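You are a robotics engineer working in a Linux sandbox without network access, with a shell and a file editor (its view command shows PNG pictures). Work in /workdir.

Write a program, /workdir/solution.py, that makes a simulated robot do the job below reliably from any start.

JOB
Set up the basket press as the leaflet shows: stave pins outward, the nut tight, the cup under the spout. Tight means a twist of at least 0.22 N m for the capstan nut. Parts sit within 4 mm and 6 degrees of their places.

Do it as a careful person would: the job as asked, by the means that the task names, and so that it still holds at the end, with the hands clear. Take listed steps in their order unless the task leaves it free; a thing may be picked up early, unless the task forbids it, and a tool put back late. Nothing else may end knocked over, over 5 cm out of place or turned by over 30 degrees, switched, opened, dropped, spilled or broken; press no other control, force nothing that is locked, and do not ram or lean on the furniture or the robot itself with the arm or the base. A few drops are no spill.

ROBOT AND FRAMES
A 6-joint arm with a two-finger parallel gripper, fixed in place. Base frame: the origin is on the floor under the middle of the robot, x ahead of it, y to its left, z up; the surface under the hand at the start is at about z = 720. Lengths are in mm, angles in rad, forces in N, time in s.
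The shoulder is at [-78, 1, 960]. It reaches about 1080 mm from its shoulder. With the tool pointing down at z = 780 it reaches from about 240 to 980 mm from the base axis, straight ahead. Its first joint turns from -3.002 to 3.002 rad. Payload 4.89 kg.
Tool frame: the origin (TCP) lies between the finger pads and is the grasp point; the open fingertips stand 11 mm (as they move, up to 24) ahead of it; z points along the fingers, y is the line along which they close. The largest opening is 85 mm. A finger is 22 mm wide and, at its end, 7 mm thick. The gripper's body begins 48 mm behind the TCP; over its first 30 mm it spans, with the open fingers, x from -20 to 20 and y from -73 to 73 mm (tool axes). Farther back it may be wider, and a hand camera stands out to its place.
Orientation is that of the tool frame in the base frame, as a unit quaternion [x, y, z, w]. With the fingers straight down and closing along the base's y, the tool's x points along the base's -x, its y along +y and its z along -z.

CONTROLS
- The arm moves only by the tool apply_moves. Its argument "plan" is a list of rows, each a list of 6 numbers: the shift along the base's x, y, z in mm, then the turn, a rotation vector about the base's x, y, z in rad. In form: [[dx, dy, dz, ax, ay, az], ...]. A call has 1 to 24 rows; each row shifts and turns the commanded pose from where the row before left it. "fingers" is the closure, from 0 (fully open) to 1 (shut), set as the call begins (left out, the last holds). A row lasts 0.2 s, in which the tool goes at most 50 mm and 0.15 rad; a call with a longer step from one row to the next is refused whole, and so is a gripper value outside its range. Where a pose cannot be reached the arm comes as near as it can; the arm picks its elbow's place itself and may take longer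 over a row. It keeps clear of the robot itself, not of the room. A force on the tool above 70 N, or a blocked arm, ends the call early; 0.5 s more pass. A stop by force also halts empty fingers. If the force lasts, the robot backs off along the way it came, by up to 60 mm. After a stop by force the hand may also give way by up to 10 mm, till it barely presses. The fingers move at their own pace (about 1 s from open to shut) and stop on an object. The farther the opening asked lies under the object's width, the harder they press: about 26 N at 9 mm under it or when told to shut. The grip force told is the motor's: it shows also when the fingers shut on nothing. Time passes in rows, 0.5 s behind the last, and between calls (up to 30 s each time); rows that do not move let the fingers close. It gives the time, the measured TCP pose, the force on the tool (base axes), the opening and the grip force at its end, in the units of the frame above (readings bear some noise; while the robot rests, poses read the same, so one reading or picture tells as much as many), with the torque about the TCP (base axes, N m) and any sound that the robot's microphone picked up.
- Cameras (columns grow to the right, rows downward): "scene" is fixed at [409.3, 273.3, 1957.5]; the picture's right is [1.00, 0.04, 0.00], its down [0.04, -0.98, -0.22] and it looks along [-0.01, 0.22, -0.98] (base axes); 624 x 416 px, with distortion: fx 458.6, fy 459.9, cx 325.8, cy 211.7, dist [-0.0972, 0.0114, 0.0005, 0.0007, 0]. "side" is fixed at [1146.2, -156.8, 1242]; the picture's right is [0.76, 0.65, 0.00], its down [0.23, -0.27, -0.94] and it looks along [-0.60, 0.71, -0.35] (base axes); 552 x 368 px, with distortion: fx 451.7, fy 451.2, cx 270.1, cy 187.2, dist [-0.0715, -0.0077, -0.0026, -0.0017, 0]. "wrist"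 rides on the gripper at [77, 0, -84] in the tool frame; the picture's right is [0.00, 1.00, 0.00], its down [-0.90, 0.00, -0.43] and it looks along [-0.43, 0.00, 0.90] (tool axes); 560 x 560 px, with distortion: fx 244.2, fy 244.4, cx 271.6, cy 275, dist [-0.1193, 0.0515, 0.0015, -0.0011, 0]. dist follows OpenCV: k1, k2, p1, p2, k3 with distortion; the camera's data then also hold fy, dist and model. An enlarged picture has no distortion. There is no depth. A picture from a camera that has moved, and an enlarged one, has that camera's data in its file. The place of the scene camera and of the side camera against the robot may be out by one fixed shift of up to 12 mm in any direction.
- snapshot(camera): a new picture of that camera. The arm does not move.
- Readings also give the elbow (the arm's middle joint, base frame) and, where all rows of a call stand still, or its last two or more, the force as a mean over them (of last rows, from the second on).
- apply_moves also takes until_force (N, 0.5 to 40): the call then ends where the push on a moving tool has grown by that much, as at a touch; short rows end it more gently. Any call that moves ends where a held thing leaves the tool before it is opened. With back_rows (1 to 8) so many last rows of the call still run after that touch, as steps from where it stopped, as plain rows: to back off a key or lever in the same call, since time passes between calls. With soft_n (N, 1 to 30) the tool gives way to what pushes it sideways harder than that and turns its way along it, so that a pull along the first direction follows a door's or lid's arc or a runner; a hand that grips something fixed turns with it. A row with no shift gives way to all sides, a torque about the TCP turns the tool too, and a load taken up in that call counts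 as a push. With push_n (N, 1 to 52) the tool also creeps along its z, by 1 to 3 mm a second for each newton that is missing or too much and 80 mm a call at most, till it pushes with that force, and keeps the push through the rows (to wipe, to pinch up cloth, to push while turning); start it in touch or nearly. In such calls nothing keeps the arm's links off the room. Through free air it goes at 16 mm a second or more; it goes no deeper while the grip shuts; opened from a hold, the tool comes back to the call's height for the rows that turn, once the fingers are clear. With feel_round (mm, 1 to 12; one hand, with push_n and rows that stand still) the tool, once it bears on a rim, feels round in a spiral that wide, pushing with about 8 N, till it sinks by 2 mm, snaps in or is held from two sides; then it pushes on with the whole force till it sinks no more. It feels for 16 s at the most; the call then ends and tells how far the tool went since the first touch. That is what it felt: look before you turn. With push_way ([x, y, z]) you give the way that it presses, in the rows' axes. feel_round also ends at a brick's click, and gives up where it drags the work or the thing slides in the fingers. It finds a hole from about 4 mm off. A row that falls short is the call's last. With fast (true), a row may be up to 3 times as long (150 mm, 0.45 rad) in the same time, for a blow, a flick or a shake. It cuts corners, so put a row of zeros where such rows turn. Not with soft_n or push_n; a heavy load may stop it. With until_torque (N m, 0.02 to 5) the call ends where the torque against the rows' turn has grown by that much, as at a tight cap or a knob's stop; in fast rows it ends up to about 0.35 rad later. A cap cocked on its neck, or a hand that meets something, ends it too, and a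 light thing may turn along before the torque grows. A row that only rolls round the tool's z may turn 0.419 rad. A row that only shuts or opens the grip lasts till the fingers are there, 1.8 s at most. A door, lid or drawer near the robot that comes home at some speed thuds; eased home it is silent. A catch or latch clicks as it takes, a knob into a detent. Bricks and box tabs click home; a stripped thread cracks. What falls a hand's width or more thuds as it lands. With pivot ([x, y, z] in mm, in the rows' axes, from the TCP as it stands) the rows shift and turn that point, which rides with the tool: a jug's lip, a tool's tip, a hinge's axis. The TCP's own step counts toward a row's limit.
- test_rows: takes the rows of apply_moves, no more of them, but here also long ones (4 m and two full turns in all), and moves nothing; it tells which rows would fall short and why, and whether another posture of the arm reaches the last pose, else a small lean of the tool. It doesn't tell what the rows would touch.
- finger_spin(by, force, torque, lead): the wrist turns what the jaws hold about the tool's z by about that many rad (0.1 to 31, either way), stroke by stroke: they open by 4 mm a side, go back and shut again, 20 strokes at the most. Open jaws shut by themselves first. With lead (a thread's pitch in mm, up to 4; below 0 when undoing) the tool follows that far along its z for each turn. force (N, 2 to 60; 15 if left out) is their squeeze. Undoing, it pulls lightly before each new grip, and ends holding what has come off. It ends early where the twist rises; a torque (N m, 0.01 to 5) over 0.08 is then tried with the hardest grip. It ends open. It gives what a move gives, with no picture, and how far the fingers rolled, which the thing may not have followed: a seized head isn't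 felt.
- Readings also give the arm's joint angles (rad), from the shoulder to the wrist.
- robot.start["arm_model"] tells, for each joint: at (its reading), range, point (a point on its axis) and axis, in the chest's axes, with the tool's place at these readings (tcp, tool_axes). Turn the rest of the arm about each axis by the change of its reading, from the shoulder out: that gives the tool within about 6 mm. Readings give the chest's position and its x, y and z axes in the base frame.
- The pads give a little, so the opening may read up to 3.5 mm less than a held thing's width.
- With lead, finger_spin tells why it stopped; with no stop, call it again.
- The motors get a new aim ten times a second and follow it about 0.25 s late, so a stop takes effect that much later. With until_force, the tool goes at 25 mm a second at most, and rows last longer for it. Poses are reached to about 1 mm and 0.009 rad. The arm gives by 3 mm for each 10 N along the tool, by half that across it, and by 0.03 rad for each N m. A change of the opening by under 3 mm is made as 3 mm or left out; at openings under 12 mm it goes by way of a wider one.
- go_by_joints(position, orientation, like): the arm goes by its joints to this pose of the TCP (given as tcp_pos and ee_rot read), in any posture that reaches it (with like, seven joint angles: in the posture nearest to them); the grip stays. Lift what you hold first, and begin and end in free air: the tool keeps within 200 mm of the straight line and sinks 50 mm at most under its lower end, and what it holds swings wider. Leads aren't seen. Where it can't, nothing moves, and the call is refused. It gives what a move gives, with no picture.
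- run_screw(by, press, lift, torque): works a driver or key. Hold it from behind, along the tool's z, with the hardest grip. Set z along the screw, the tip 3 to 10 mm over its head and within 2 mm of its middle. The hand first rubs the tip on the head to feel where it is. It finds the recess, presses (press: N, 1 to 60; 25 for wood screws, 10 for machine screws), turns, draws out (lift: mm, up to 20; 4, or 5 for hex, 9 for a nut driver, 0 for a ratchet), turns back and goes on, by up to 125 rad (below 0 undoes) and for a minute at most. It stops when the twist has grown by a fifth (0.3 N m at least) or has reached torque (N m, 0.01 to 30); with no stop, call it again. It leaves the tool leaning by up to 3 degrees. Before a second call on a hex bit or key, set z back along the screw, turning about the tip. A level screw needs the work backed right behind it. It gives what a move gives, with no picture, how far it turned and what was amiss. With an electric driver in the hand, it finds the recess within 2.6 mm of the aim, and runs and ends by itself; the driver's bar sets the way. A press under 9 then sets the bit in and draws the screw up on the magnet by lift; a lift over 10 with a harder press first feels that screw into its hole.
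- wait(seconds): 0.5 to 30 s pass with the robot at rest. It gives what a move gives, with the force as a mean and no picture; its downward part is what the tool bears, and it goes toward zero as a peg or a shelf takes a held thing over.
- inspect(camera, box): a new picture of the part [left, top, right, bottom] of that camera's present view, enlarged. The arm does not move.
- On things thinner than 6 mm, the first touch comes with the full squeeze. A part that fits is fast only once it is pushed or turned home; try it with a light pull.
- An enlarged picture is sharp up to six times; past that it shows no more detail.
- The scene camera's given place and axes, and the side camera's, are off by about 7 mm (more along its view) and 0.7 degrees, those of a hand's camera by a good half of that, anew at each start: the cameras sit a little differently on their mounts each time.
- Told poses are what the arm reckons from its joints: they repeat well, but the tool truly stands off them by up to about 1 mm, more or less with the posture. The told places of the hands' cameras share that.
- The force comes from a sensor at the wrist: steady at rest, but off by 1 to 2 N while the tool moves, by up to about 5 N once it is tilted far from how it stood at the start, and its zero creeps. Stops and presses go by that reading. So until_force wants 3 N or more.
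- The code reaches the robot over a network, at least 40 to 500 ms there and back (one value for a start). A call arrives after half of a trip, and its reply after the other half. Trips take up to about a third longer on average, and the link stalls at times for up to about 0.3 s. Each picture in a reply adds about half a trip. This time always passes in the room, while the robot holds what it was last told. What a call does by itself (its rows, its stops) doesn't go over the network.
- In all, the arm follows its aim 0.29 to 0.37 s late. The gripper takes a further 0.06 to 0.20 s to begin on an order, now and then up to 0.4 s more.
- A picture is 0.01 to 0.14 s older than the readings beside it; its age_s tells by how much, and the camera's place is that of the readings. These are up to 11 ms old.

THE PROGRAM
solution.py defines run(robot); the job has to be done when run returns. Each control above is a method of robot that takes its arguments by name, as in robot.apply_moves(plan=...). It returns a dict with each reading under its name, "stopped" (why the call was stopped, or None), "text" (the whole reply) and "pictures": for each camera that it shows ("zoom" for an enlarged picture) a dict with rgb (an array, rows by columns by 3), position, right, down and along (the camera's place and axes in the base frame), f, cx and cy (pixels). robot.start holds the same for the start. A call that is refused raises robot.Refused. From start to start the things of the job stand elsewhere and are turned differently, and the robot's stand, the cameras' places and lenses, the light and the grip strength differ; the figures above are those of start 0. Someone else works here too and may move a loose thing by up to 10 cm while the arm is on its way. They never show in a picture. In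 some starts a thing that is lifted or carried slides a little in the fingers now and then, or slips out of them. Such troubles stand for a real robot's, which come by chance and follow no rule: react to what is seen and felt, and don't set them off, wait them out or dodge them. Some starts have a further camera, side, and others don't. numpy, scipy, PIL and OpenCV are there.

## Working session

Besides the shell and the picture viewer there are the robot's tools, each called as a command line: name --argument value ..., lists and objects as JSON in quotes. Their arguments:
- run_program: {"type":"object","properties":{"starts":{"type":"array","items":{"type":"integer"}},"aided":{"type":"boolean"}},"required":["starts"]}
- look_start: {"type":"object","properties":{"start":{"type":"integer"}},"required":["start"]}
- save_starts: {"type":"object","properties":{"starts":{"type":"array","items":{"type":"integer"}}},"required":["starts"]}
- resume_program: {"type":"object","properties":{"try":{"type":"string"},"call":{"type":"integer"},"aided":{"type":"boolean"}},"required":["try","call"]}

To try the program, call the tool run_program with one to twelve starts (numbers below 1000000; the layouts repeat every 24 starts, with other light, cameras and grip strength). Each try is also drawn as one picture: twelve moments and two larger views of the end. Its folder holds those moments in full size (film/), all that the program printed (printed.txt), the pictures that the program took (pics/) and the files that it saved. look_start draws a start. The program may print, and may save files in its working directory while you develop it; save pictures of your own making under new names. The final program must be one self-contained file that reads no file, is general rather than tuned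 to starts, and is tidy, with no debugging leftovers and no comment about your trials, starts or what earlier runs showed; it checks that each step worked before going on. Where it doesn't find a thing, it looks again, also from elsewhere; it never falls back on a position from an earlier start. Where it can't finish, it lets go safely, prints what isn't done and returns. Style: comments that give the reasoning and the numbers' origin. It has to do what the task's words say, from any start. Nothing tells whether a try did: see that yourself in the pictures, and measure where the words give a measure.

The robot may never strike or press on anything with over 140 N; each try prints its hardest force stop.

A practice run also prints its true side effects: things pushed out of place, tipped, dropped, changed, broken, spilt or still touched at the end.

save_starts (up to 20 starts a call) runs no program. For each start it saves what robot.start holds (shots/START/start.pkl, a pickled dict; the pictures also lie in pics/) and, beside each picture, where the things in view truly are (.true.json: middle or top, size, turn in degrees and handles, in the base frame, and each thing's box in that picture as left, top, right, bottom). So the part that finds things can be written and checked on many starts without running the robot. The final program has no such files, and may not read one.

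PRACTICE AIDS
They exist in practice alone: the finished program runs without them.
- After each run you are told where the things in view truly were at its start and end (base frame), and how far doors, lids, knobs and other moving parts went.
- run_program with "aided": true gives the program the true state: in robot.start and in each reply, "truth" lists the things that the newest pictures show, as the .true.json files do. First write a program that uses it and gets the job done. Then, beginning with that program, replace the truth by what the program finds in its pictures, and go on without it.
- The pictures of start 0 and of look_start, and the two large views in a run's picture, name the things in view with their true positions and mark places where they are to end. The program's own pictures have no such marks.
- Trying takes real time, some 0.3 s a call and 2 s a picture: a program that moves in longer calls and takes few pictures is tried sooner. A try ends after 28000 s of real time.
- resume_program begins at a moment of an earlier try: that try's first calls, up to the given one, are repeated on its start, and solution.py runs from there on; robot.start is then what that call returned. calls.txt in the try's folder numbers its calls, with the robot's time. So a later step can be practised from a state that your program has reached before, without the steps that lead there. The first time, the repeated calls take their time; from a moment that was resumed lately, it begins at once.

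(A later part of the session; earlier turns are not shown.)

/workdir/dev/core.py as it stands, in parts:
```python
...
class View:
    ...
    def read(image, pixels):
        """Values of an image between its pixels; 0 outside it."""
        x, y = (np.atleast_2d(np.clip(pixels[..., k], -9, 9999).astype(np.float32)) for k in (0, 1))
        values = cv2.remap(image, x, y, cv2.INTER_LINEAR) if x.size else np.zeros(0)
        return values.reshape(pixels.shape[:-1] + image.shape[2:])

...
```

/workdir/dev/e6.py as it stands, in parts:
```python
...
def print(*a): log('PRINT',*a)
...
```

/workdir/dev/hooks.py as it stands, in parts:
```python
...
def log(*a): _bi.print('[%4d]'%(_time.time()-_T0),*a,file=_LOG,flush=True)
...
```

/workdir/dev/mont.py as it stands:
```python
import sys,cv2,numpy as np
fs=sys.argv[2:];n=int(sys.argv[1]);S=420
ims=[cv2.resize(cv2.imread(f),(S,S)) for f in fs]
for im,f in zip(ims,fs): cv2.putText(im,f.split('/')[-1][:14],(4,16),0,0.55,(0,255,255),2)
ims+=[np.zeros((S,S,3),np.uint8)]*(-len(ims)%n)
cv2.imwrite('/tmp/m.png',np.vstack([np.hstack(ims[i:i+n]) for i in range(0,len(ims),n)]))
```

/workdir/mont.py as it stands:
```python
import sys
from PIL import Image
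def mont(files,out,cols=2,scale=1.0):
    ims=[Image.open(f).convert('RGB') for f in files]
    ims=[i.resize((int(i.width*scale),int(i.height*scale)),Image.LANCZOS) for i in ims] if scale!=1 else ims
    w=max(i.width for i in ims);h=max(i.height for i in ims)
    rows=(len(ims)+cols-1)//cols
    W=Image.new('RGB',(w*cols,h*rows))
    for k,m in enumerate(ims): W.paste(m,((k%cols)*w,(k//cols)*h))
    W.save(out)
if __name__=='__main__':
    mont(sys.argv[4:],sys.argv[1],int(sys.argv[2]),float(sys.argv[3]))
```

```bash
cd /workdir/dev; cat src/40_vision.py
```

```text
# ------------------------------------------------------------------------------------ vision

def edge_field(rgb, floor=None):
    """Edges as a field of doubled angles, near length 1 on a clear edge whatever its contrast."""
    gx, gy = (cv2.Sobel(rgb, cv2.CV_32F, *order, scale=1 / 8) for order in ((1, 0), (0, 1)))
    xx, yy, xy = (gx * gx).sum(2), (gy * gy).sum(2), (gx * gy).sum(2)
    floor = floor or max(16.0, 9 * float(np.median(xx + yy)))  # three times the noise, 4 levels at least
    return np.dstack([xx - yy, 2 * xy]) / (xx + yy + floor)[..., None]


def doubled_angle(normals):
    return np.c_[normals[:, 0] ** 2 - normals[:, 1] ** 2, 2 * normals[:, 0] * normals[:, 1]]


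class View:
    """One picture with its camera. mount corrects the camera's told pose, in its own axes;
    blue is the table's colour as this camera sees it."""

    def __init__(self, picture, mount=None, tcp=None, gap=FULL_GAP, blue=(0, 0)):
        left, _, right = np.linalg.svd(np.c_[picture["right"], picture["down"], picture["along"]])
        self.told = pose(picture["position"], left @ right)
        self.mount = np.eye(4) if mount is None else mount
        self.tcp, self.gap, self.blue = tcp, gap, blue
        self.focal = np.array([picture["f"], picture.get("fy", picture["f"])])
        self.centre = np.array([picture["cx"], picture["cy"]])
        self.distortion = np.array(picture.get("dist", np.zeros(5)), float)
        self.raw = np.asarray(picture["rgb"])
        self.size = np.array(self.raw.shape[1::-1])

    def rgb(self):
        return cv2.GaussianBlur(np.float32(self.raw), (0, 0), 0.8)

    def tinted(self, blue):
        self.blue = blue
        self.__dict__.pop("hue", None)
        return self

    @property
    def camera(self):
        return self.told @ self.mount

    @property
    def eye(self):
        return self.camera[:3, 3]

    def project(self, points):
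        seen = carry(inverse(self.camera), points)
        flat = seen[..., :2] / np.maximum(seen[..., 2:], 1e-3)
        if self.distortion.any():
            k1, k2, p1, p2, _ = self.distortion
            x, y = np.clip(flat[..., 0], -1.6, 1.6), np.clip(flat[..., 1], -1.6, 1.6)
            r2 = x * x + y * y
            gain = 1 + k1 * r2 + k2 * r2 * r2
            flat = np.stack([x * gain + 2 * p1 * x * y + p2 * (r2 + 2 * x * x),
                             y * gain + p1 * (r2 + 2 * y * y) + 2 * p2 * x * y], -1)
        return flat * self.focal + self.centre

    def inside(self, pixels, margin=2):
        return ((pixels >= margin) & (pixels < self.size - 1 - margin)).all(-1)

    def scale(self, point):
        """Pixels for each mm at a point."""
        return self.focal[0] / max(carry(inverse(self.camera), point)[2], 30.0)

    @staticmethod
    def read(image, pixels):
        """Values of an image between its pixels; 0 outside it."""
        x, y = (np.atleast_2d(np.clip(pixels[..., k], -9, 9999).astype(np.float32)) for k in (0, 1))
        values = cv2.remap(image, x, y, cv2.INTER_LINEAR) if x.size else np.zeros(0)
        return values.reshape(pixels.shape[:-1] + image.shape[2:])

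    def grain(self):
        return edge_field(self.rgb)

    def hue(self):
        """The two colour measures of TINTS for each pixel."""
        return np.log(self.rgb + 4) @ np.float32([[1, 1], [0, -2], [-1, 1]]) - np.float32(self.blue)

    def hand_triangles(self):
        if self.tcp is None:
            return np.zeros((0, 3, 3))
        return carry(self.tcp, hand_at(round(self.gap)).triangles)


def occluders(view, middle, radius, others):
    """Triangles of the hand, and of those other things that may stand before a ball."""
    sight = middle - view.eye
    found = [view.hand_triangles]
    for shape, frame in others:
        to_other = carry(frame, shape.middle) - view.eye
        share = np.clip(to_other @ sight / (sight @ sight), 0, 1)
        if length(to_other - share * sight) < shape.radius + radius * share:
            found.append(carry(frame, shape.triangles))
    return np.concatenate(found)


class Outline:
    """The edge points of a shape that a view shows: its contour, and its creases."""

    def __init__(self, view, shape, frame, others=()):
        eye = carry(inverse(frame), view.eye)
        facing = (shape.beside * (eye - shape.edge)[:, None]).sum(2) > 0
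        contour = facing[:, 0] != facing[:, 1]
        keep = np.flatnonzero(contour | (facing.all(1) & shape.crease))
        keep = keep[view.inside(view.project(carry(frame, shape.edge[keep])))]
        lifted = shape.edge[keep] + 0.15 * shape.beside[keep].sum(1)  # off the surface, which would hide itself
        clear = ~hidden(lifted, eye, shape.triangles)
        keep, lifted = keep[clear], lifted[clear]
        screen = occluders(view, carry(frame, shape.middle), shape.radius, others)
        keep = keep[~hidden(carry(frame, lifted), view.eye, screen)]
        self.view, self.points, self.tangents, self.contour = view, shape.edge[keep], shape.tangent[keep], contour[keep]
        self.found = self.normals = self.weights = None

    def pixels(self, frame):
        """The points in the picture, and the unit normals of their edges there."""
        pixels = self.view.project(carry(frame, self.points))
        along = unit(self.view.project(carry(frame, self.points + 0.5 * self.tangents)) - pixels)
        return pixels, np.c_[-along[:, 1], along[:, 0]]

    def match(self, frame, window):
        """Seek each point's edge within a window (pixels) along its normal."""
        pixels, normals = self.pixels(frame)
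        steps = np.arange(-window - 1, window + 1.01, 0.5)
        ladder = pixels[:, None] + normals[:, None] * steps[:, None]
        sideways = normals[:, None, ::-1] * (1.5, -1.5)
        profile = sum(View.read(self.view.rgb, ladder + k * sideways) for k in (-1, 0, 1)) / 3
        slope, steps = length(profile[:, 2:] - profile[:, :-2]), steps[2:-2]
        before, here, after = slope[:, :-2], slope[:, 1:-1], slope[:, 2:]
        peaks = np.where((here >= before) & (here >= after), here, 0)
        best = np.arange(len(pixels)), np.argmax(np.sqrt(peaks) * np.exp(-0.5 * (steps / (0.8 * window)) ** 2), 1)
        between = (before[best] - after[best]) / np.minimum(before[best] - 2 * here[best] + after[best], -1e-6)
        self.found = pixels + normals * (steps[best[1]] + 0.25 * np.clip(between, -1, 1))[:, None]
        self.normals = normals
        # A step of 20 levels a pixel is a sure edge. Creases are rounded, so they count for less.
        self.weights = (np.minimum(peaks[best], 20) / 20 * (peaks[best] > 3) * np.where(self.contour, 1.0, 0.6)
                        * self.view.inside(pixels, window + 2))

    def misfit(self, frame):
        return ((self.view.project(carry(frame, self.points)) - self.found) * self.normals).sum(1)

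    def support(self, frame):
        """For each point, about 1 where the picture has an edge of its direction, else about 0."""
        pixels, normals = self.pixels(frame)
        return (View.read(self.view.grain, pixels) * doubled_angle(normals)).sum(1)


def solve(misfit, weights, spread, tolerance, start=None):
    """Robust Gauss-Newton. spread is how far each unknown is likely to lie from 0; a misfit
    well over the tolerance (pixels) is taken for a wrong edge."""
    values = np.zeros(len(spread)) if start is None else start
    base = misfit(values)
    slopes = np.array([(misfit(values + 1e-4 * e) - base) / 1e-4 for e in np.eye(len(values))]).T
    prior, change = 1 / np.asarray(spread) ** 2, np.zeros(len(values))
    for _ in range(8):
        trust = weights ** 2 / (1 + ((base + slopes @ change) / tolerance) ** 2)
        change = -np.linalg.solve(slopes.T @ (slopes * trust[:, None]) + np.diag(prior),
                                  slopes.T @ (trust * base) + prior * values)
    return values + change


def nudged(frame, values, basis):
    """A pose shifted by values[:3] and turned by values[3:], along and about the axes of basis."""
    return basis @ pose(values[:3], turn(values[3:])) @ inverse(basis) @ frame


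STANDING = (20, 20, 1e-4, 1e-6, 1e-6, 0.3)  # a thing that rests at a known height: x, y and yaw are free
FREE = (20, 20, 20, 0.3, 0.3, 0.3)


def refine(shape, frame, views, others=(), spread=STANDING, reach=2.5, basis=None):
    """Pull a pose, good to about reach (mm), onto the pictures' edges."""
    basis = pose(carry(frame, shape.middle)) if basis is None else basis
    values, now = np.zeros(6), frame
    for share in (1.0, 0.7, 0.45, 0.3, 0.0):
        if share in (1.0, 0.45):
            outlines = [o for o in (Outline(view, shape, now, others) for view in views) if len(o.points) > 5]
        if not outlines:
            break
        windows = [max(2.0, round(share * reach * o.view.scale(carry(now, shape.middle)))) for o in outlines]
        for outline, window in zip(outlines, windows):
            outline.match(now, window)
        values = solve(lambda v: np.concatenate([o.misfit(nudged(frame, v, basis)) for o in outlines]),
                       np.concatenate([o.weights for o in outlines]), spread, max(windows) / 4, values)
        now = nudged(frame, values, basis)
    return now


def sweep(shape, frame, views, span, step, turns=(0.0,), others=(), basis=None):
    """Try shifts within +-span and the given turns, in the x-y plane of basis (else a level one).
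    Returns the pose whose edges fit best."""
    middle = carry(frame, shape.middle)
    basis = pose(middle) if basis is None else basis
    steps = np.arange(-span, span + 1e-6, step)
    shifts = np.array([(x, y, 0) for x in steps for y in steps]) @ basis[:3, :3].T
    fields = [cv2.GaussianBlur(view.grain, (0, 0), max(0.6, 0.45 * step * view.scale(middle))) for view in views]
    best, best_score = frame, -np.inf
    for angle in turns:
        turned = nudged(frame, (0, 0, 0, 0, 0, angle), basis)
        scores, count = np.zeros(len(shifts)), 1
        for view, field in zip(views, fields):
            outline = Outline(view, shape, turned, others)
            if len(outline.points) > 5:
                thin = slice(None, None, len(outline.points) // 250 + 1)
                normals = outline.pixels(turned)[1][thin]
                pixels = view.project(carry(turned, outline.points[thin]) + shifts[:, None])
                scores += (View.read(field, pixels) * doubled_angle(normals)).sum((1, 2))
                count += len(normals)
        if scores.max() / count > best_score:
            best, best_score = shifted(turned, shifts[scores.argmax()]), scores.max() / count
    return best


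def edge_support(shape, frame, views, others=()):
    """Mean support of a shape's contour in the views, and the number of points it rests on."""
    values = [np.zeros(0)]
    for view in views:
        outline = Outline(view, shape, frame, others)
        if len(outline.points):
            values.append(outline.support(frame)[outline.contour])
    values = np.concatenate(values)
    return (values.mean() if len(values) else 0.0), len(values)


def tint_match(hue, kind):
    """Near 1 for colours within a kind's range, near 0 well outside it."""
    first, second, first_width, second_width = TINTS.get(kind, (0, 0, np.inf, np.inf))
    off = ((hue[..., 0] - first) / first_width) ** 2 + ((hue[..., 1] - second) / second_width) ** 2
    return 1 / (1 + off * off * off)


def tint_support(kind, shape, frame, views, others=()):
    """How much of a shape's visible surface has the colour of that kind."""
    values = [np.zeros(1)]
    thin = slice(None, None, len(shape.face) // 300 + 1)
    for view in views:
        eye = carry(inverse(frame), view.eye)
        points = (shape.face + 0.2 * shape.normal)[thin][(unit(eye - shape.face) * shape.normal).sum(1)[thin] > 0.2]
        points = carry(frame, points[~hidden(points, eye, shape.triangles)])
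        points = points[view.inside(view.project(points))]
        points = points[~hidden(points, view.eye, occluders(view, carry(frame, shape.middle), shape.radius, others))]
        if len(points):
            values.append(tint_match(View.read(view.hue, view.project(points)), kind))
    return np.concatenate(values).mean()


def spot_tray(view):
    """The red tray round its grey floor: returns the middle and how red the ring is."""
    logs = np.log(view.rgb + 3)
    # This measure ignores a warm or cool light. The tray has 0.4 to 0.8; tiles and woods have under 0.2.
    red = np.clip((logs @ (1, -2, 1) - 0.2) / 0.2, 0, 1).astype(np.float32)
    step = 3.0
    grid = np.stack(np.meshgrid(np.arange(-600, 1200, step), np.arange(-1100, 1100, step), [TABLE + 85.0]), -1)[:, :, 0]
    flat = View.read(red, view.project(grid))
    radius = step * length(np.stack(np.meshgrid(np.arange(-42, 43), np.arange(-42, 43)), -1))
    ring, rest = (radius > 64) & (radius < 95), (radius < 58) | ((radius > 105) & (radius < 125))
    score = cv2.filter2D(flat, -1, (ring / ring.sum() - rest / rest.sum()).astype(np.float32))
    best = np.unravel_index(score.argmax(), score.shape)
    return grid[best] * (1, 1, 0) + TABLE * UP, float(score[best])


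def calibrate(views, frames):
    """Solve for the camera's mount and the press's pose together. frames holds the press as each
    view alone shows it; they disagree by the mount's error, which turns with the tool."""
    press = level(*np.mean([f[:2, 3] for f in frames], 0), TABLE, yaw_of(frames[0]))
    outlines = [Outline(view, PRESS, frame) for view, frame in zip(views, frames)]
    spread = (20, 20, 0.05, 1e-6, 1e-6, 0.1) + (6,) * 3 + (0.01,) * 3

    def misfit(values):
        for view in views:
            view.mount = pose(values[6:9], turn(values[9:]))
        return np.concatenate([o.misfit(nudged(press, values[:6], press)) for o in outlines])

    values = np.zeros(12)
    for tolerance in (20.0, 3.0, 1.0, 0.6, 0.5):
        if tolerance != 3.0:
            for outline, frame in zip(outlines, frames):
                outline.match(frame, 3.0)
        values = solve(misfit, np.concatenate([o.weights for o in outlines]), spread, tolerance, values)
        error = np.abs(misfit(values))[np.concatenate([o.weights for o in outlines]) > 0.3]
        frames = [nudged(press, values[:6], press)] * len(views)
    return frames[0], views[0].mount, float(np.median(error))
```

```bash
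cd /workdir/dev; cat src/45_find.py; sed -n '/^def slid/,$p' src/47_hunt.py
```

```text
class TopView:
    """Several views laid on one level grid. Only at its true height does an edge fall on the same
    cells in all of them, so a shape is sought by its upper edges, each in the slice of its height."""

    STEP = 2.0

    def __init__(self, views, frame, bounds):
        self.views, self.frame = views, frame
        xs, ys = np.arange(*bounds[:2], self.STEP), np.arange(*bounds[2:], self.STEP)
        self.grid = np.stack(np.meshgrid(xs, ys, [0.0]), -1)[:, :, 0]
        self.weights = [self._weight(view) for view in views]
        self.slices = {}

    @staticmethod
    def _weight(view):
        """Steep rays count most, as they pass the fewest other things; the hand's pixels count nothing."""
        pixels = np.stack(np.meshgrid(*map(np.arange, view.size)), -1)
        rays = np.dstack([(pixels - view.centre) / view.focal, np.ones(pixels.shape[:2])]) @ view.camera[:3, :3].T
        slant = length(rays[..., :2]) / np.maximum(-rays[..., 2], 1e-3)
        weight = np.float32(np.exp(-(slant / 0.8) ** 2) * view.inside(pixels, 4))
        for triangle in view.hand_triangles[((view.hand_triangles - view.eye) @ view.camera[:3, 2] > 10).all(1)]:
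            cv2.fillConvexPoly(weight, np.int32(view.project(triangle)), 0)
        return weight

    def _warp(self, view, image, z):
        """An image of a view (enlarged, so without distortion) as it falls on the grid at a height."""
        cells = inverse(view.camera) @ self.frame @ pose(self.grid[0, 0] + UP * z, np.eye(3) * self.STEP)
        lens = np.array([[view.focal[0], 0, view.centre[0]], [0, view.focal[1], view.centre[1]], [0, 0, 1]])
        return cv2.warpPerspective(image, lens @ cells[:3, [0, 1, 3]], self.grid.shape[1::-1],
                                   flags=cv2.INTER_LINEAR | cv2.WARP_INVERSE_MAP)

    def edges(self, z):
        if z not in self.slices:
            total, shares = np.zeros((2,) + self.grid.shape[:2], np.float32), 0.1
            for view, weight in zip(self.views, self.weights):
                share = self._warp(view, weight, z)
                if share.any():
                    x, y, w, h = cv2.boundingRect(np.uint8(share > 0))
                    part = np.s_[y:y + h, x:x + w]
                    field = edge_field(self._warp(view, view.rgb, z)[part], 40.0)
                    total[:, part[0], part[1]] += field.transpose(2, 0, 1) * share[part]
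                    shares = shares + share
            self.slices[z] = [cv2.GaussianBlur(half / shares, (0, 0), 0.7) for half in total]
        return self.slices[z]

    def tints(self, kind, heights):
        """For each height, how well the views agree on the kind's colour in each cell."""
        sums = np.zeros((len(heights),) + self.grid.shape[:2] + (2,), np.float32)
        for view, weight in zip(self.views, self.weights):
            image = np.dstack([weight * tint_match(view.hue, kind), weight])
            sums += [self._warp(view, image, z) for z in heights]
        return {z: [total[..., 0] / (total[..., 1] + 0.1)] for z, total in zip(heights, sums)}

    def _gather(self, images, points, factors):
        """Sum over the points of images[height], shifted by each point's place and weighted."""
        total = np.zeros(self.grid.shape[:2], np.float32)
        rows, columns = total.shape
        for (x, y, z), factor in zip(points, np.float32(factors)):
            i, j = round(y / self.STEP), round(x / self.STEP)
            if abs(i) < rows and abs(j) < columns:
                for image, weight in zip(images[round(z)], factor):
                    total[max(0, -i):rows - max(0, i), max(0, -j):columns - max(0, j)] += (
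                        weight * image[max(0, i):rows + min(0, i), max(0, j):columns + min(0, j)])
        return total / len(points)

    def candidates(self, kind, rest, yaws, count):
        """The likeliest poses of a kind that lies in a resting pose, best first."""
        shape, up = SHAPES[kind], rest[2, :3]
        facing = shape.beside @ up > 0.05
        keep = ((facing[:, 0] != facing[:, 1]) | (facing.all(1) & shape.crease)) & (np.abs(shape.tangent @ up) < 0.7)
        keep &= carry(rest, shape.edge)[:, 2] < 110  # higher edges leave the pictures
        keep[keep] = ~hidden(shape.edge[keep] + 0.15 * shape.beside[keep].sum(1), 3000 * up + 1, shape.triangles)
        keep = np.flatnonzero(keep)[::keep.sum() // 90 + 1]
        edges, tangents = carry(rest, shape.edge[keep]), shape.tangent[keep] @ rest[:3, :3].T
        across = np.arctan2(tangents[:, 0], -tangents[:, 1])
        # Whatever lies on the surface, or within it, shows the kind's colour from all sides.
        inner = carry(rest, shape.face - 1.0 * shape.normal)
        inner = inner[inner[:, 2] < 110]
        inner = inner[np.argsort(-inner[:, 2])[:max(30, len(inner) // 3)]]
        inner = inner[::len(inner) // 30 + 1]
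        for points in (edges, inner):
            points[:, 2] = 6 * np.round(points[:, 2] / 6)  # a slice for each 6 mm of height
        fields = {z: self.edges(z) for z in set(edges[:, 2])}
        tints = self.tints(kind, list(set(inner[:, 2])))
        best, best_yaw = np.zeros((2,) + self.grid.shape[:2], np.float32)
        for yaw in yaws:
            doubled = np.c_[np.cos(2 * (across + yaw)), np.sin(2 * (across + yaw))]
            score = self._gather(fields, carry(level(yaw=yaw), edges), doubled)
            score *= self._gather(tints, carry(level(yaw=yaw), inner), np.ones((len(inner), 1))) + 0.1
            best_yaw[score > best] = yaw
            best = np.maximum(best, score)
        found = []
        for _ in range(count):
            cell = np.unravel_index(best.argmax(), best.shape)
            found.append((float(best[cell]), self.frame @ level(*self.grid[cell], best_yaw[cell]) @ rest))
            best[length(self.grid - self.grid[cell]) < 22] = 0
        return found


def likeness(kind, frame, views, others=()):
    """From 0 to 1: a thing truly there scores 0.5 or more, by its edges and its colour."""
    edges, count = edge_support(SHAPES[kind], frame, views, others)
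    if count < 12:
        return 0.0
    return edges * min(1.0, 0.3 + tint_support(kind, SHAPES[kind], frame, views, others))


def pin_evidence(frame, views, others):
    """Above 0 where a stave's pin shows, below 0 where it should and doesn't, 0 where it is hidden."""
    screen = [*others, (STAVE_BODY, frame)]
    edges, count = edge_support(PIN, frame, views, screen)
    return (edges + tint_support("pin", PIN, frame, views, screen) - 0.25) * count / (count + 30)  # wood scores under 0.25


def on_lugs(frame, views, others, span):
    """A hoop's pose, turned by what its lugs alone tell; the ring's many edges say nothing of that."""
    return sweep(LUGS, frame, views, 0, 1.5, np.arange(-span, span + 1, 1.0) * DEG, others, frame)


def fit(kind, frame, views, others=(), span=4.0, turns=(0.0,)):
    """A resting thing's pose near a guess, and how like the thing the pictures are there."""
    shape = SHAPES[kind]
    middle = carry(frame, shape.middle)
    views = sorted((v for v in views if v.inside(v.project(middle), 10)), key=lambda v: length(v.eye - middle))[:5]
    frame = refine(shape, sweep(shape, frame, views, span, 1.0 if span < 9 else 2.0, turns, others), views, others)
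    if kind == "stave" and tilt_of(frame) < 5 * DEG:
        frame = max((frame, frame @ level(yaw=np.pi)), key=lambda f: pin_evidence(f, views, others))
    if kind == "hoop" and tilt_of(frame) < 5 * DEG:
        frame = on_lugs(frame, views, others, 15 if len(views) == 1 else 90)
    frame = refine(shape, frame, views, others, reach=1.5)
    return frame, likeness(kind, frame, views, others)


# How far a part is likely to be off in the pads' frame, whose z is the closing line:
SIDEWAYS = (1e-4, 1e-4, 0.7, 0.004, 0.004, 1e-6)  # with the play of the fingers
TAKEN = (0.7, 0.7, 0.3, 0.004, 0.004, 1e-6)  # as they close on it
SLID = (1.0, 1.0, 0.3, 0.004, 0.004, 0.015)  # from where a slide was found to end


def hanging(pads):
    """The pads' frame, turned about the closing line till its x points down."""
    return pads @ level(yaw=np.arctan2(-pads[2, 1], -pads[2, 0]))


def swung(shape, frame, view, pads, others):
    """A held part's likeliest pose after a swing of any size, up to where its weight hangs under the pads."""
    basis = hanging(pads)
    down, aside, _ = carry(inverse(basis) @ frame, shape.face.mean(0))
    most = -np.arctan2(aside, down)
    turns = np.linspace(0, most, 2 + int(abs(most) * shape.radius / 2))
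    frame = sweep(shape, shifted(frame, 4 * basis[:3, 0]), [view], 6, 1.5, turns, others, basis)
    return refine(shape, frame, [view], others, SLID, 2.0, basis)


def slid(shape, frame, view, pads, others):
    """A held part's pose after a slide along the pads, or None if the picture shows no slide."""
    basis, outline = hanging(pads), Outline(view, shape, frame, others)
    if len(outline.points) < 30:
        return None
    # The camera lies in the plane of the pads, so only the edges across that plane tell a slide.
    points, (pixels, normals) = carry(frame, outline.points), outline.pixels(frame)
    telling = np.hypot(*(((view.project(points + way) - pixels) * normals).sum(1) for way in basis[:3, :2].T))
    keep = np.flatnonzero(telling > 0.25 * telling.max())
    keep = keep[::len(keep) // 150 + 1]
    points, doubled = points[keep], doubled_angle(normals[keep])
    field = cv2.GaussianBlur(view.grain, (0, 0), 0.8)
    shifts = np.array([(x, y, 0) for x in np.arange(-4, 16, 0.5) for y in np.arange(-3, 3.1, 0.5)])
    # A part sinks, and swings as far as its weight hangs to one side; anything else needs more proof.
    lever = abs(carry(inverse(basis) @ frame, shape.middle)[1])
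    swing = np.clip(4 + lever / 2, 4, 40) * DEG
    doubt = 0.04 * np.abs(shifts[:, 1]) + 0.002 * shifts[:, 0] + 0.04 * np.maximum(0, -shifts[:, 0])
    step = 0.7 / length(points - basis[:3, 3]).max()
    angles = step * np.arange(-round(swing / step), round(swing / step) + 1)
    scores = np.array([(View.read(field, view.project(
        carry(nudged(np.eye(4), (0, 0, 0, 0, 0, angle), basis), points) + (shifts @ basis[:3, :3].T)[:, None]))
        * doubled).sum(2).mean(1) - doubt - 0.15 * abs(angle) / swing for angle in angles])
    angle, shift = np.unravel_index(scores.argmax(), scores.shape)
    unmoved = scores[np.abs(angles) < 1.5 * step][:, length(shifts) < 0.8].max()
    if scores.max() < unmoved + 0.08:
        return None
    return refine(shape, nudged(frame, (*shifts[shift], 0, 0, angles[angle]), basis), [view], others, SLID, 0.8, basis)


class Eyes:
    """The wrist camera."""

    def __init__(self, arm):
        self.arm = arm
        self.lens = arm.robot.start["pictures"]["wrist"]
        self.mount, self.blue = np.eye(4), (0, 0)

    def look(self, points, margin=10.0):
        """An enlarged picture that holds the points, with a margin (mm) round them."""
        camera = self.arm.tcp @ CAMERA
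        right, down, along, position = camera[:3].T
        whole = View(dict(self.lens, position=position, right=right, down=down, along=along), self.mount)
        points = np.atleast_2d(points)
        pixels = np.clip(whole.project(points), 0, whole.size)
        low, high = pixels.min(0), pixels.max(0)
        # Six times is the greatest enlargement that adds detail.
        half = (high - low).max() / 2 + margin * whole.scale(points.mean(0))
        half = np.clip(half, whole.size.min() / 12, whole.size.min() / 2 - 1)
        middle = np.clip((low + high) / 2, half, whole.size - 1 - half)
        corners = [int(v) for v in (*(middle - half), *(middle + half))]
        picture = self.arm.robot.inspect(camera="wrist", box=corners)["pictures"]["zoom"]
        return View(picture, self.mount, self.arm.tcp, self.arm.gap, self.blue)

    def look_at(self, shape, frame, margin=10.0):
        return self.look(carry(frame, shape.hull), margin)
```

```bash
cd /workdir; grep -a -A40 "STEP hoop" runs/035_start40/log.txt | sed -n 1,100p | cut -c1-200 | grep -av "rows t="
```

```text
[ 655] STEP hoop call 389 t 695.8 MB 398
[ 657] PICK hoop [399.33  77.84   9.1 ] tilt 0 lean 30 pad [52.33 56.57 17.2 ] w 2.5 18.5 call 389
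[ 663]    fit hoop moved [-0.65  0.2   0.   -0.    0.   -0.01] score 0.66 v052
[ 670]    taken sup 0.70
[ 671]   SETDOWN [-550.   65.    0.] tilt 0 call 398
[ 691]    load SLID [-1.02  0.09  1.18 -0.62  0.62 -0.58] sup 0.74 v053
[ 696]    lower 18.9 F [-1.4 -0.2 -2.1]
[ 698]    lower 0.1 F [-1.3  0.1 -1.9]
[ 702]    fit hoop moved [-1.39  1.43  0.   -0.   -0.   -1.23] score 0.60 v054
[ 702] STEP hoop call 410 t 751.3 MB 398
[ 702] PICK hoop [-549.03   63.26    9.1 ] tilt 0 lean 0 pad [-91.   0.  12.] w 14 30 call 410
[ 706]    fit hoop moved [ 1.23 -0.35  0.    0.   -0.   -0.51] score 0.57 v055
[ 712]    taken sup 0.51
[ 717]    load SLID [-2.75  0.07  1.11 -0.26 -0.79 -0.1 ] sup 0.81 v056
[ 717]   INSERT [  0.    0.  144.2] 0 call 421
[ 737]    load ok [-0.    0.13  0.    0.06 -0.    0.09] sup 0.59 v057
[ 748]    load ok [-0.    0.09  0.   -0.06 -0.    0.03] sup 0.72 v058
[ 750]    press [-0.26 -0.13  0.19]
[ 752]    lower 28.2 F [-0.2  0.3 -1.9]
[ 756]    lower 0.1 F [-0.1  0.4 -1.5]
[ 760]    fit hoop moved [ 3.68 -1.07  0.    0.   -0.    0.09] score 0.72 v059
[ 760] PRINT Trying again: the hoop isn't seen in its place.
[ 760] REVIEW [  3.68  -1.07 153.3 ] call 435
[ 800]    seek hoop [  3.38  -0.81 153.75] tilt 0 score 0.71 v060
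[ 800] STEP hoop call 450 t 846.6 MB 398
[ 801] PICK hoop [  3.38  -0.81 153.75] tilt 0 lean 0 pad [-91.   0.  12.] w 14 30 call 450
[ 812]    fit hoop moved [ 0.23 -0.06 -0.    0.   -0.    0.3 ] score 0.69 v061
[ 819]    taken sup 0.50
[ 821]   INSERT [  0.    0.  144.2] 0 call 458
[ 823] PRINT Trying again: the hand met something on its way.
[ 826]    load ok [-0.   -0.56  0.   -0.02  0.   -0.03] sup 0.42 v062
[ 826]   SETDOWN [-550.   65.    0.] tilt 0 call 461
[ 851]    load ok [-0.    0.19  0.   -0.02 -0.    0.  ] sup 0.33 v063
[ 858]    lower 17.5 F [-0.4  0.7 -1.7]
[ 861]    lower 1.3 F [-0.7  0.3 -1.2]
[ 864]    fit hoop moved [1.07 0.44 0.   0.   0.   0.33] score 0.52 v064
[ 864] REVIEW [ 90.   -1.7 179.3] call 471
[ 885]    doubted [('stave', [39.0, -54.0, 121.0], np.float64(0.24)), ('stave', [-63.0, -20.0, 121.0], np.float64(0.19)), ('stave', [0.0, -68.0, 121.0], np.float64(0.12))]
[ 890]    seek stave [ 37.22 -52.72 121.23] tilt 3 score 0.61 v065
[ 895]    seek stave [ -0.44 -64.68 121.32] tilt 3 score 0.60 v066
[ 900]    seek stave [-115.67   -8.16  143.63] tilt 8 score 0.52 v067
[ 900] STEP stave call 486 t 955.8 MB 398
[ 900] PICK stave [-115.67   -8.16  143.63] tilt 8 lean 25 pad [ 0.  0. 85.] w 10 26 call 486
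[ 916] PRINT Trying again: the stave isn't between the fingers as planned.
[ 916] REVIEW [-115.67   -8.16  143.63] call 494
[ 948]    seek stave [-63.79 -20.59 121.36] tilt 0 score 0.58 v068
[ 948] STEP hoop call 510 t 1031.4 MB 398
[ 948] PICK hoop [-549.95   66.15    9.1 ] tilt 0 lean 0 pad [-91.   0.  12.] w 14 30 call 510
[ 956]    fit hoop moved [-0.06 -0.3   0.   -0.   -0.   -0.85] score 0.60 v069
[ 962]    taken sup 0.54
[ 967]    load ok [ 0.   -0.18 -0.    0.03  0.    0.07] sup 0.53 v070
[ 967]   INSERT [  0.    0.  144.2] 180 call 521
[ 992]    load ok [ 0.    0.86 -0.   -0.05  0.    0.09] sup 0.54 v071
[1001]    load SLID [-2.13 -0.9   1.28 -0.32 -0.85 -0.52] sup 0.83 v072
[1003]    press [-0.03 -0.02  0.36]
[1005]    lower 28.7 F [-0.1 -0.4 -2.4]
[1009]    lower 0.1 F [-0.9  0.2 -2.5]
[1013]    fit hoop moved [ 1.31  0.38  0.   -0.   -0.    1.  ] score 0.60 v073
[1013] STEP plate call 536 t 1104.3 MB 398
[1015] PICK plate [ 276.23 -118.89   14.05] tilt 0 lean 15 pad [20.78 28.15 26.9 ] w 15.5 31.5 call 536
[1019]    fit plate moved [-0.32 -0.11  0.   -0.    0.   -0.08] score 0.83 v074
[1026]    taken sup 0.69
[1027]   INSERT [  0.   0. 140.] 0 call 544
[1036]    load ok [-0.01 -0.07  0.04 -0.08  0.   -0.02] sup 0.50 v075
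[1042]    load ok [-0.13  0.12 -0.02  0.03  0.   -0.26] sup 0.52 v076
[1043]    press [ 0.09 -0.28  0.13]
[1046]    lower 6.7 F [-0.8 -1.  -1.5]
[1048]    lower -0.1 F [ 0.  -0.7 -0.7]
[1052]    fit plate moved [ 1.62 -0.28  0.   -0.    0.    0.53] score 0.82 v077
[1052] STEP plate call 559 t 1143.9 MB 398
[1052] PICK plate [ 504.49 -127.81   14.05] tilt 0 lean 23 pad [-15.15  28.15  26.77] w 15.5 31.5 call 559
[1056]    fit plate moved [ 0.17  0.08  0.   -0.   -0.    0.11] score 0.80 v078
[1063]    taken sup 0.64
[1065]   INSERT [  0.   0. 140.] 180 call 567
[1075]    load ok [-0.02 -0.15  0.03 -0.07  0.   -0.03] sup 0.58 v079
[1080] PRINT Trying again: the hand met something on its way.
[1082]    load ok [ 0.07  0.47 -0.13  0.27  0.    0.15] sup 0.64 v080
[1082]   SETDOWN [-166.42 -168.58    0.  ] tilt 0 call 575
[1093]    load ok [-0.01 -0.69 -0.07  0.15 -0.   -0.01] sup 0.65 v081
[1094]    lower 18.1 F [-1.6  1.5  0. ]
```

```bash
cd /workdir; python3 dev/mont.py 3 runs/035_start40/v05[56789]*.jpg runs/035_start40/v07[0]*.jpg; grep -a -A45 "call 567" runs/035_start40/log.txt | cut -c1-220
```

```text
[1065]   INSERT [  0.   0. 140.] 180 call 567
[1075]    load ok [-0.02 -0.15  0.03 -0.07  0.   -0.03] sup 0.58 v079
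[1080]      rows t=1174 1 None {'until_force': 4} -> [ 20.63 -27.92 210.6 ] F [-0.1 -1.1 -1. ] T [0.11, 0.06, -0.07] gap 16.0 stopped in row 1: touch
[1080] PRINT Trying again: the hand met something on its way.
[1082]    load ok [ 0.07  0.47 -0.13  0.27  0.    0.15] sup 0.64 v080
[1082]   SETDOWN [-166.42 -168.58    0.  ] tilt 0 call 575
[1093]    load ok [-0.01 -0.69 -0.07  0.15 -0.   -0.01] sup 0.65 v081
[1094]    lower 18.1 F [-1.6  1.5  0. ]
[1097]      rows t=1189 14 None {'until_force': 4} -> [-201.48 -163.16   40.9 ] F [-1.9  1.1  1. ] T [-0.2, -0.23, -0.08] gap 16.0 stopped in row 12: touch
[1097]    lower 0.1 F [-1.9  1.1  1. ]
[1101]    fit plate moved [ 0.38 -0.02  0.    0.   -0.    0.39] score 0.77 v082
[1101] REVIEW [ 20.63 -27.92 210.6 ] call 584
[1123] STEP plate call 598 t 1222.2 MB 398
[1127] PICK plate [-189.88 -144.91   14.05] tilt 0 lean 15 pad [20.78 28.15 26.9 ] w 15.5 31.5 call 598
[1134]    fit plate moved [-0.78 -0.12  0.    0.    0.    0.06] score 0.80 v083
[1140]      rows t=1245 3 0 {} -> [-169.52 -131.91   41.1 ] F [-0.17 -0.63 -0.68] T [-0.01, 0.05, -0.03] gap 16.0 
[1141]    taken sup 0.63
[1142]   INSERT [  0.   0. 140.] 180 call 607
[1153]    load ok [-0.03 -0.52  0.03 -0.07  0.   -0.06] sup 0.50 v084
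[1158]      rows t=1262 1 None {'until_force': 4} -> [-23.49 -28.34 210.2 ] F [-1.2  1.2 -0.1] T [-0.18, -0.15, -0.03] gap 16.0 stopped in row 1: touch
[1158] PRINT Trying again: the hand met something on its way.
[1161]    load ok [ 0.06  0.43 -0.09  0.19  0.    0.13] sup 0.52 v085
[1161]   SETDOWN [-157.79 -136.37    0.  ] tilt 0 call 615
[1171]    load ok [ 0.1  -0.42 -0.01  0.02  0.    0.2 ] sup 0.54 v086
[1173]    lower 17.3 F [-0.5  0.  -0.8]
[1176]      rows t=1277 13 None {'until_force': 4} -> [-191.72 -120.03   41.6 ] F [-0.2  0.1  0.4] T [-0.05, -0.04, -0.01] gap 16.0 stopped in row 11: touch
[1176]    lower 0.5 F [-0.2  0.1  0.4]
[1180]    fit plate moved [-0.7  -0.42 -0.   -0.   -0.   -0.66] score 0.80 v087
[1180] REVIEW [-23.49 -28.34 210.2 ] call 624
[1213] STEP plate call 641 t 1329.9 MB 398
[1216] PICK plate [-190.26 -145.07   14.05] tilt 0 lean 15 pad [20.78 28.15 26.9 ] w 15.5 31.5 call 641
[1223]    fit plate moved [-0.32 -0.73 -0.   -0.    0.   -0.2 ] score 0.80 v088
[1229]      rows t=1352 3 0 {} -> [-190.94 -120.1    41.1 ] F [-0.56  0.17 -0.06] T [-0.06, -0.06, -0.01] gap 16.0 
[1229]    taken sup 0.62
[1231]   INSERT [  0.   0. 140.] 180 call 650
[1239]    load ok [-0.07 -0.26 -0.02  0.04 -0.   -0.15] sup 0.64 v089
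[1244]      rows t=1365 1 None {'until_force': 4} -> [-24.27 -27.85 210.2 ] F [-1.2  1.1  0. ] T [-0.21, -0.17, -0.03] gap 16.0 stopped in row 1: touch
[1244] PRINT Trying again: the hand met something on its way.
[1246]    load ok [ 0.    0.19 -0.19  0.38  0.    0.  ] sup 0.61 v090
[1246]   SETDOWN [-157.79 -136.37    0.  ] tilt 0 call 658
[1256]    load ok [ 0.06 -0.8  -0.1   0.2   0.    0.11] sup 0.64 v091
[1258]    lower 18.3 F [-0.4  0.3 -1. ]
[1261]      rows t=1381 14 None {'until_force': 4} -> [-192.15 -120.46   41.2 ] F [-0.6  0.2 -0.2] T [-0.09, -0.09, -0.01] gap 16.0 stopped in row 12: touch
[1261]    lower 0.1 F [-0.6  0.2 -0.2]
[1265]    fit plate moved [-0.69 -0.03 -0.   -0.    0.   -0.12] score 0.79 v092
[1265] REVIEW [-24.27 -27.85 210.2 ] call 667
```

View /tmp/m.png

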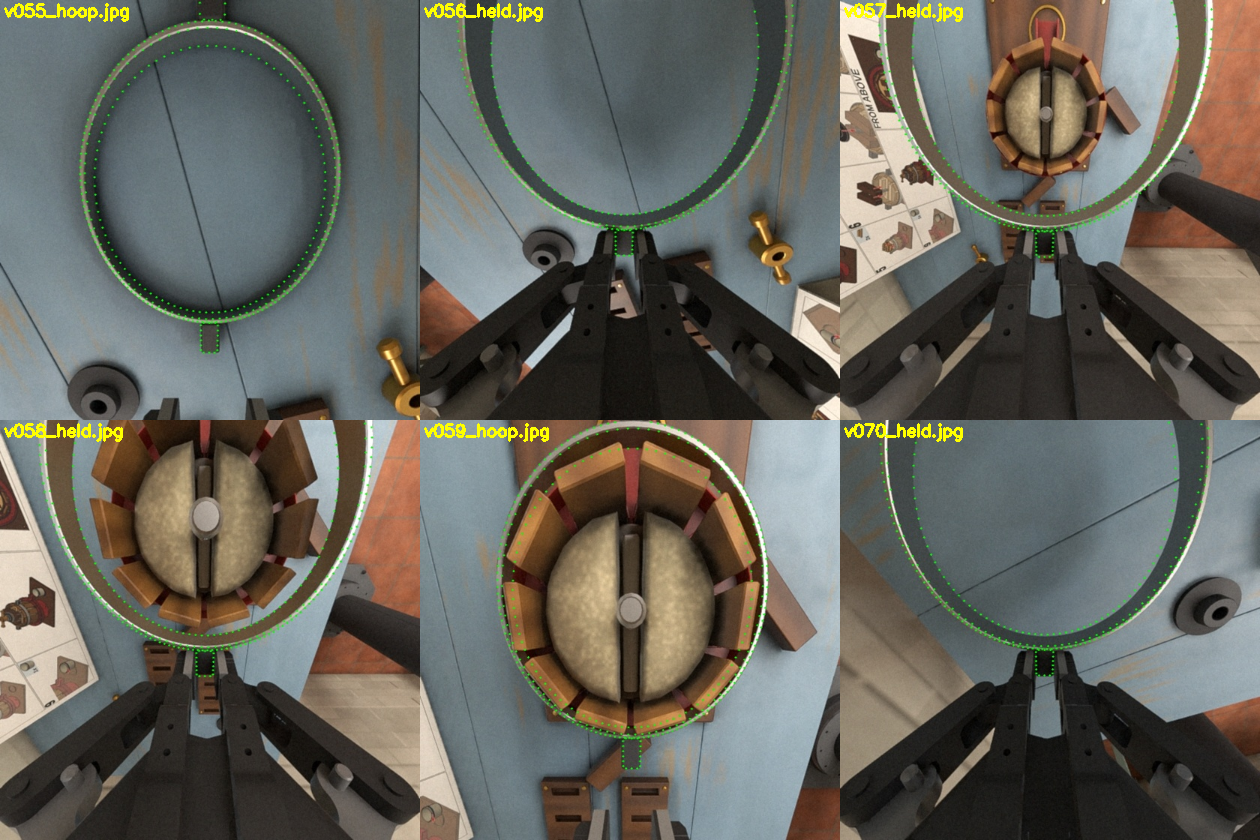

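```bash
cd /workdir; cat > /tmp/h.py <<'EOF'
import glob,re,numpy as np
def nums(s): return [float(x) for x in re.findall(r'-?\d+\.?\d*(?:e-?\d+)?',s)]
for d in sorted(glob.glob('runs/02[5-9]_*')+glob.glob('runs/03[05]_*')):
    try: L=open(d+'/log.txt',errors='ignore').read().split('\n')
    except: continue
    for i,l in enumerate(L):
        if 'PICK hoop' in l and ' w 1' in l:
            pad=nums(l.split('pad')[1])[0];lean=nums(l.split('lean')[1])[0];acc=np.zeros(6);ins=None;pr=None;pre=None
            for m in L[i+1:i+40]:
                if 'STEP' in m or 'SETDOWN' in m: break
                if ' load ' in m: acc+=nums(m.split('[')[2].split(']')[0])
                if 'INSERT' in m: ins=nums(m.split(']')[2])[0]
                if '   press ' in m: pr=nums(m.split('[')[2])
                if 'fit hoop' in m:
                    v=nums(m.split('[')[2].split(']')[0])
                    if ins is None: pre=v;continue
                    s=np.sign(pad)
                    print(d[5:],'side',s,'lean',lean,'ins',ins,'held',(acc*[s,s,1,s,s,1]).round(1),'final',np.round([v[0]*s,v[1]*s,v[5]],1),'taken-only',np.round([s*(v[0]+acc[0]),s*(v[1]+acc[1])],1));break
EOF
python3 /tmp/h.py
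```

```text
025_start9 side -1.0 lean 0.0 ins 180.0 held [-0.  -0.6  0.  -0.1 -0.   0.2] final [ 1.1  2.8 -0. ] taken-only [1.1 2.1]
028_start16 side -1.0 lean 0.0 ins 0.0 held [  0.9  -0.3 -11.7   0.5  -7.   -0.1] final [ 0.6  1.2 -0.2] taken-only [1.5 0.9]
030_start18 side -1.0 lean 0.0 ins 0.0 held [-0.   0.6  0.  -0.2 -0.  -0.3] final [ 0.2 -1.5  0.6] taken-only [ 0.2 -0.9]
030_start19 side 1.0 lean 0.0 ins 0.0 held [ 0.   1.   0.  -0.1  0.  -1. ] final [ 1.  -0.9  0.3] taken-only [1.1 0.2]
030_start20 side -1.0 lean 8.0 ins 0.0 held [-0.  -0.7  0.  -0.1 -0.   0.2] final [-2.3  0.2 -0.6] taken-only [-2.3 -0.5]
030_start21 side -1.0 lean 15.0 ins 180.0 held [-0.   0.4  0.   0.3 -0.   0.3] final [0.5 0.2 0. ] taken-only [0.5 0.6]
030_start22 side 1.0 lean 0.0 ins 180.0 held [ 0.  -0.2  0.  -0.1  0.  -0.2] final [-0.5 -0.4 -0.2] taken-only [-0.5 -0.5]
030_start23 side -1.0 lean 0.0 ins 0.0 held [-0.   0.6  0.  -0.4 -0.  -0.3] final [ 0.3 -0.6 -0.4] taken-only [0.3 0. ]
030_start35 side -1.0 lean 0.0 ins 0.0 held [-0.  -0.3  0.   0.  -0.  -0. ] final [ 0.2 -0.8  0.2] taken-only [ 0.2 -1.1]
030_start36 side 1.0 lean 0.0 ins 0.0 held [ 21.7   0.8 -67.2   0.2 -44.7  -0.5] final [-1.5 -0.8 -0.1] taken-only [20.2  0.1]
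035_start24 side -1.0 lean 15.0 ins 0.0 held [ 0.   0.7  0.  -0.1 -0.  -0.3] final [-0.3 -2.   0.4] taken-only [-0.3 -1.2]
035_start31 side 1.0 lean 0.0 ins 180.0 held [ 1.3  0.7  2.  -0.3  1.4 -0. ] final [-2.4 -1.7  0.6] taken-only [-1.1 -0.9]
035_start32 side -1.0 lean 0.0 ins 0.0 held [-0.   0.3  0.  -0.7 -0.  -0.3] final [ 0.1 -2.3  1.4] taken-only [ 0.1 -2. ]
035_start33 side -1.0 lean 0.0 ins 0.0 held [ 10.2  -0.5 -54.1   0.3 -33.4   0.4] final [ 0.6 -0.8  0.4] taken-only [10.7 -1.3]
035_start34 side -1.0 lean 15.0 ins 0.0 held [-0.   0.7  0.  -0.4 -0.   0.3] final [-1.1 -1.2 -0.4] taken-only [-1.1 -0.5]
035_start39 side -1.0 lean 0.0 ins 0.0 held [-0.  -0.3  0.   0.  -0.  -0. ] final [ 0.2  0.2 -0.2] taken-only [ 0.2 -0.2]
035_start40 side -1.0 lean 0.0 ins 0.0 held [ 2.8 -0.3  1.1  0.3  0.8  0. ] final [-3.7  1.1  0.1] taken-only [-0.9  0.8]
035_start40 side -1.0 lean 0.0 ins 180.0 held [ 2.1  0.2  1.3  0.3  0.8 -0.4] final [-1.3 -0.4  1. ] taken-only [ 0.8 -0.2]
035_start41 side 1.0 lean 0.0 ins 0.0 held [-1.3  0.8 -0.5 -0.1 -0.4 -0.1] final [ 0.4 -0.8  0.5] taken-only [-0.9 -0. ]
```

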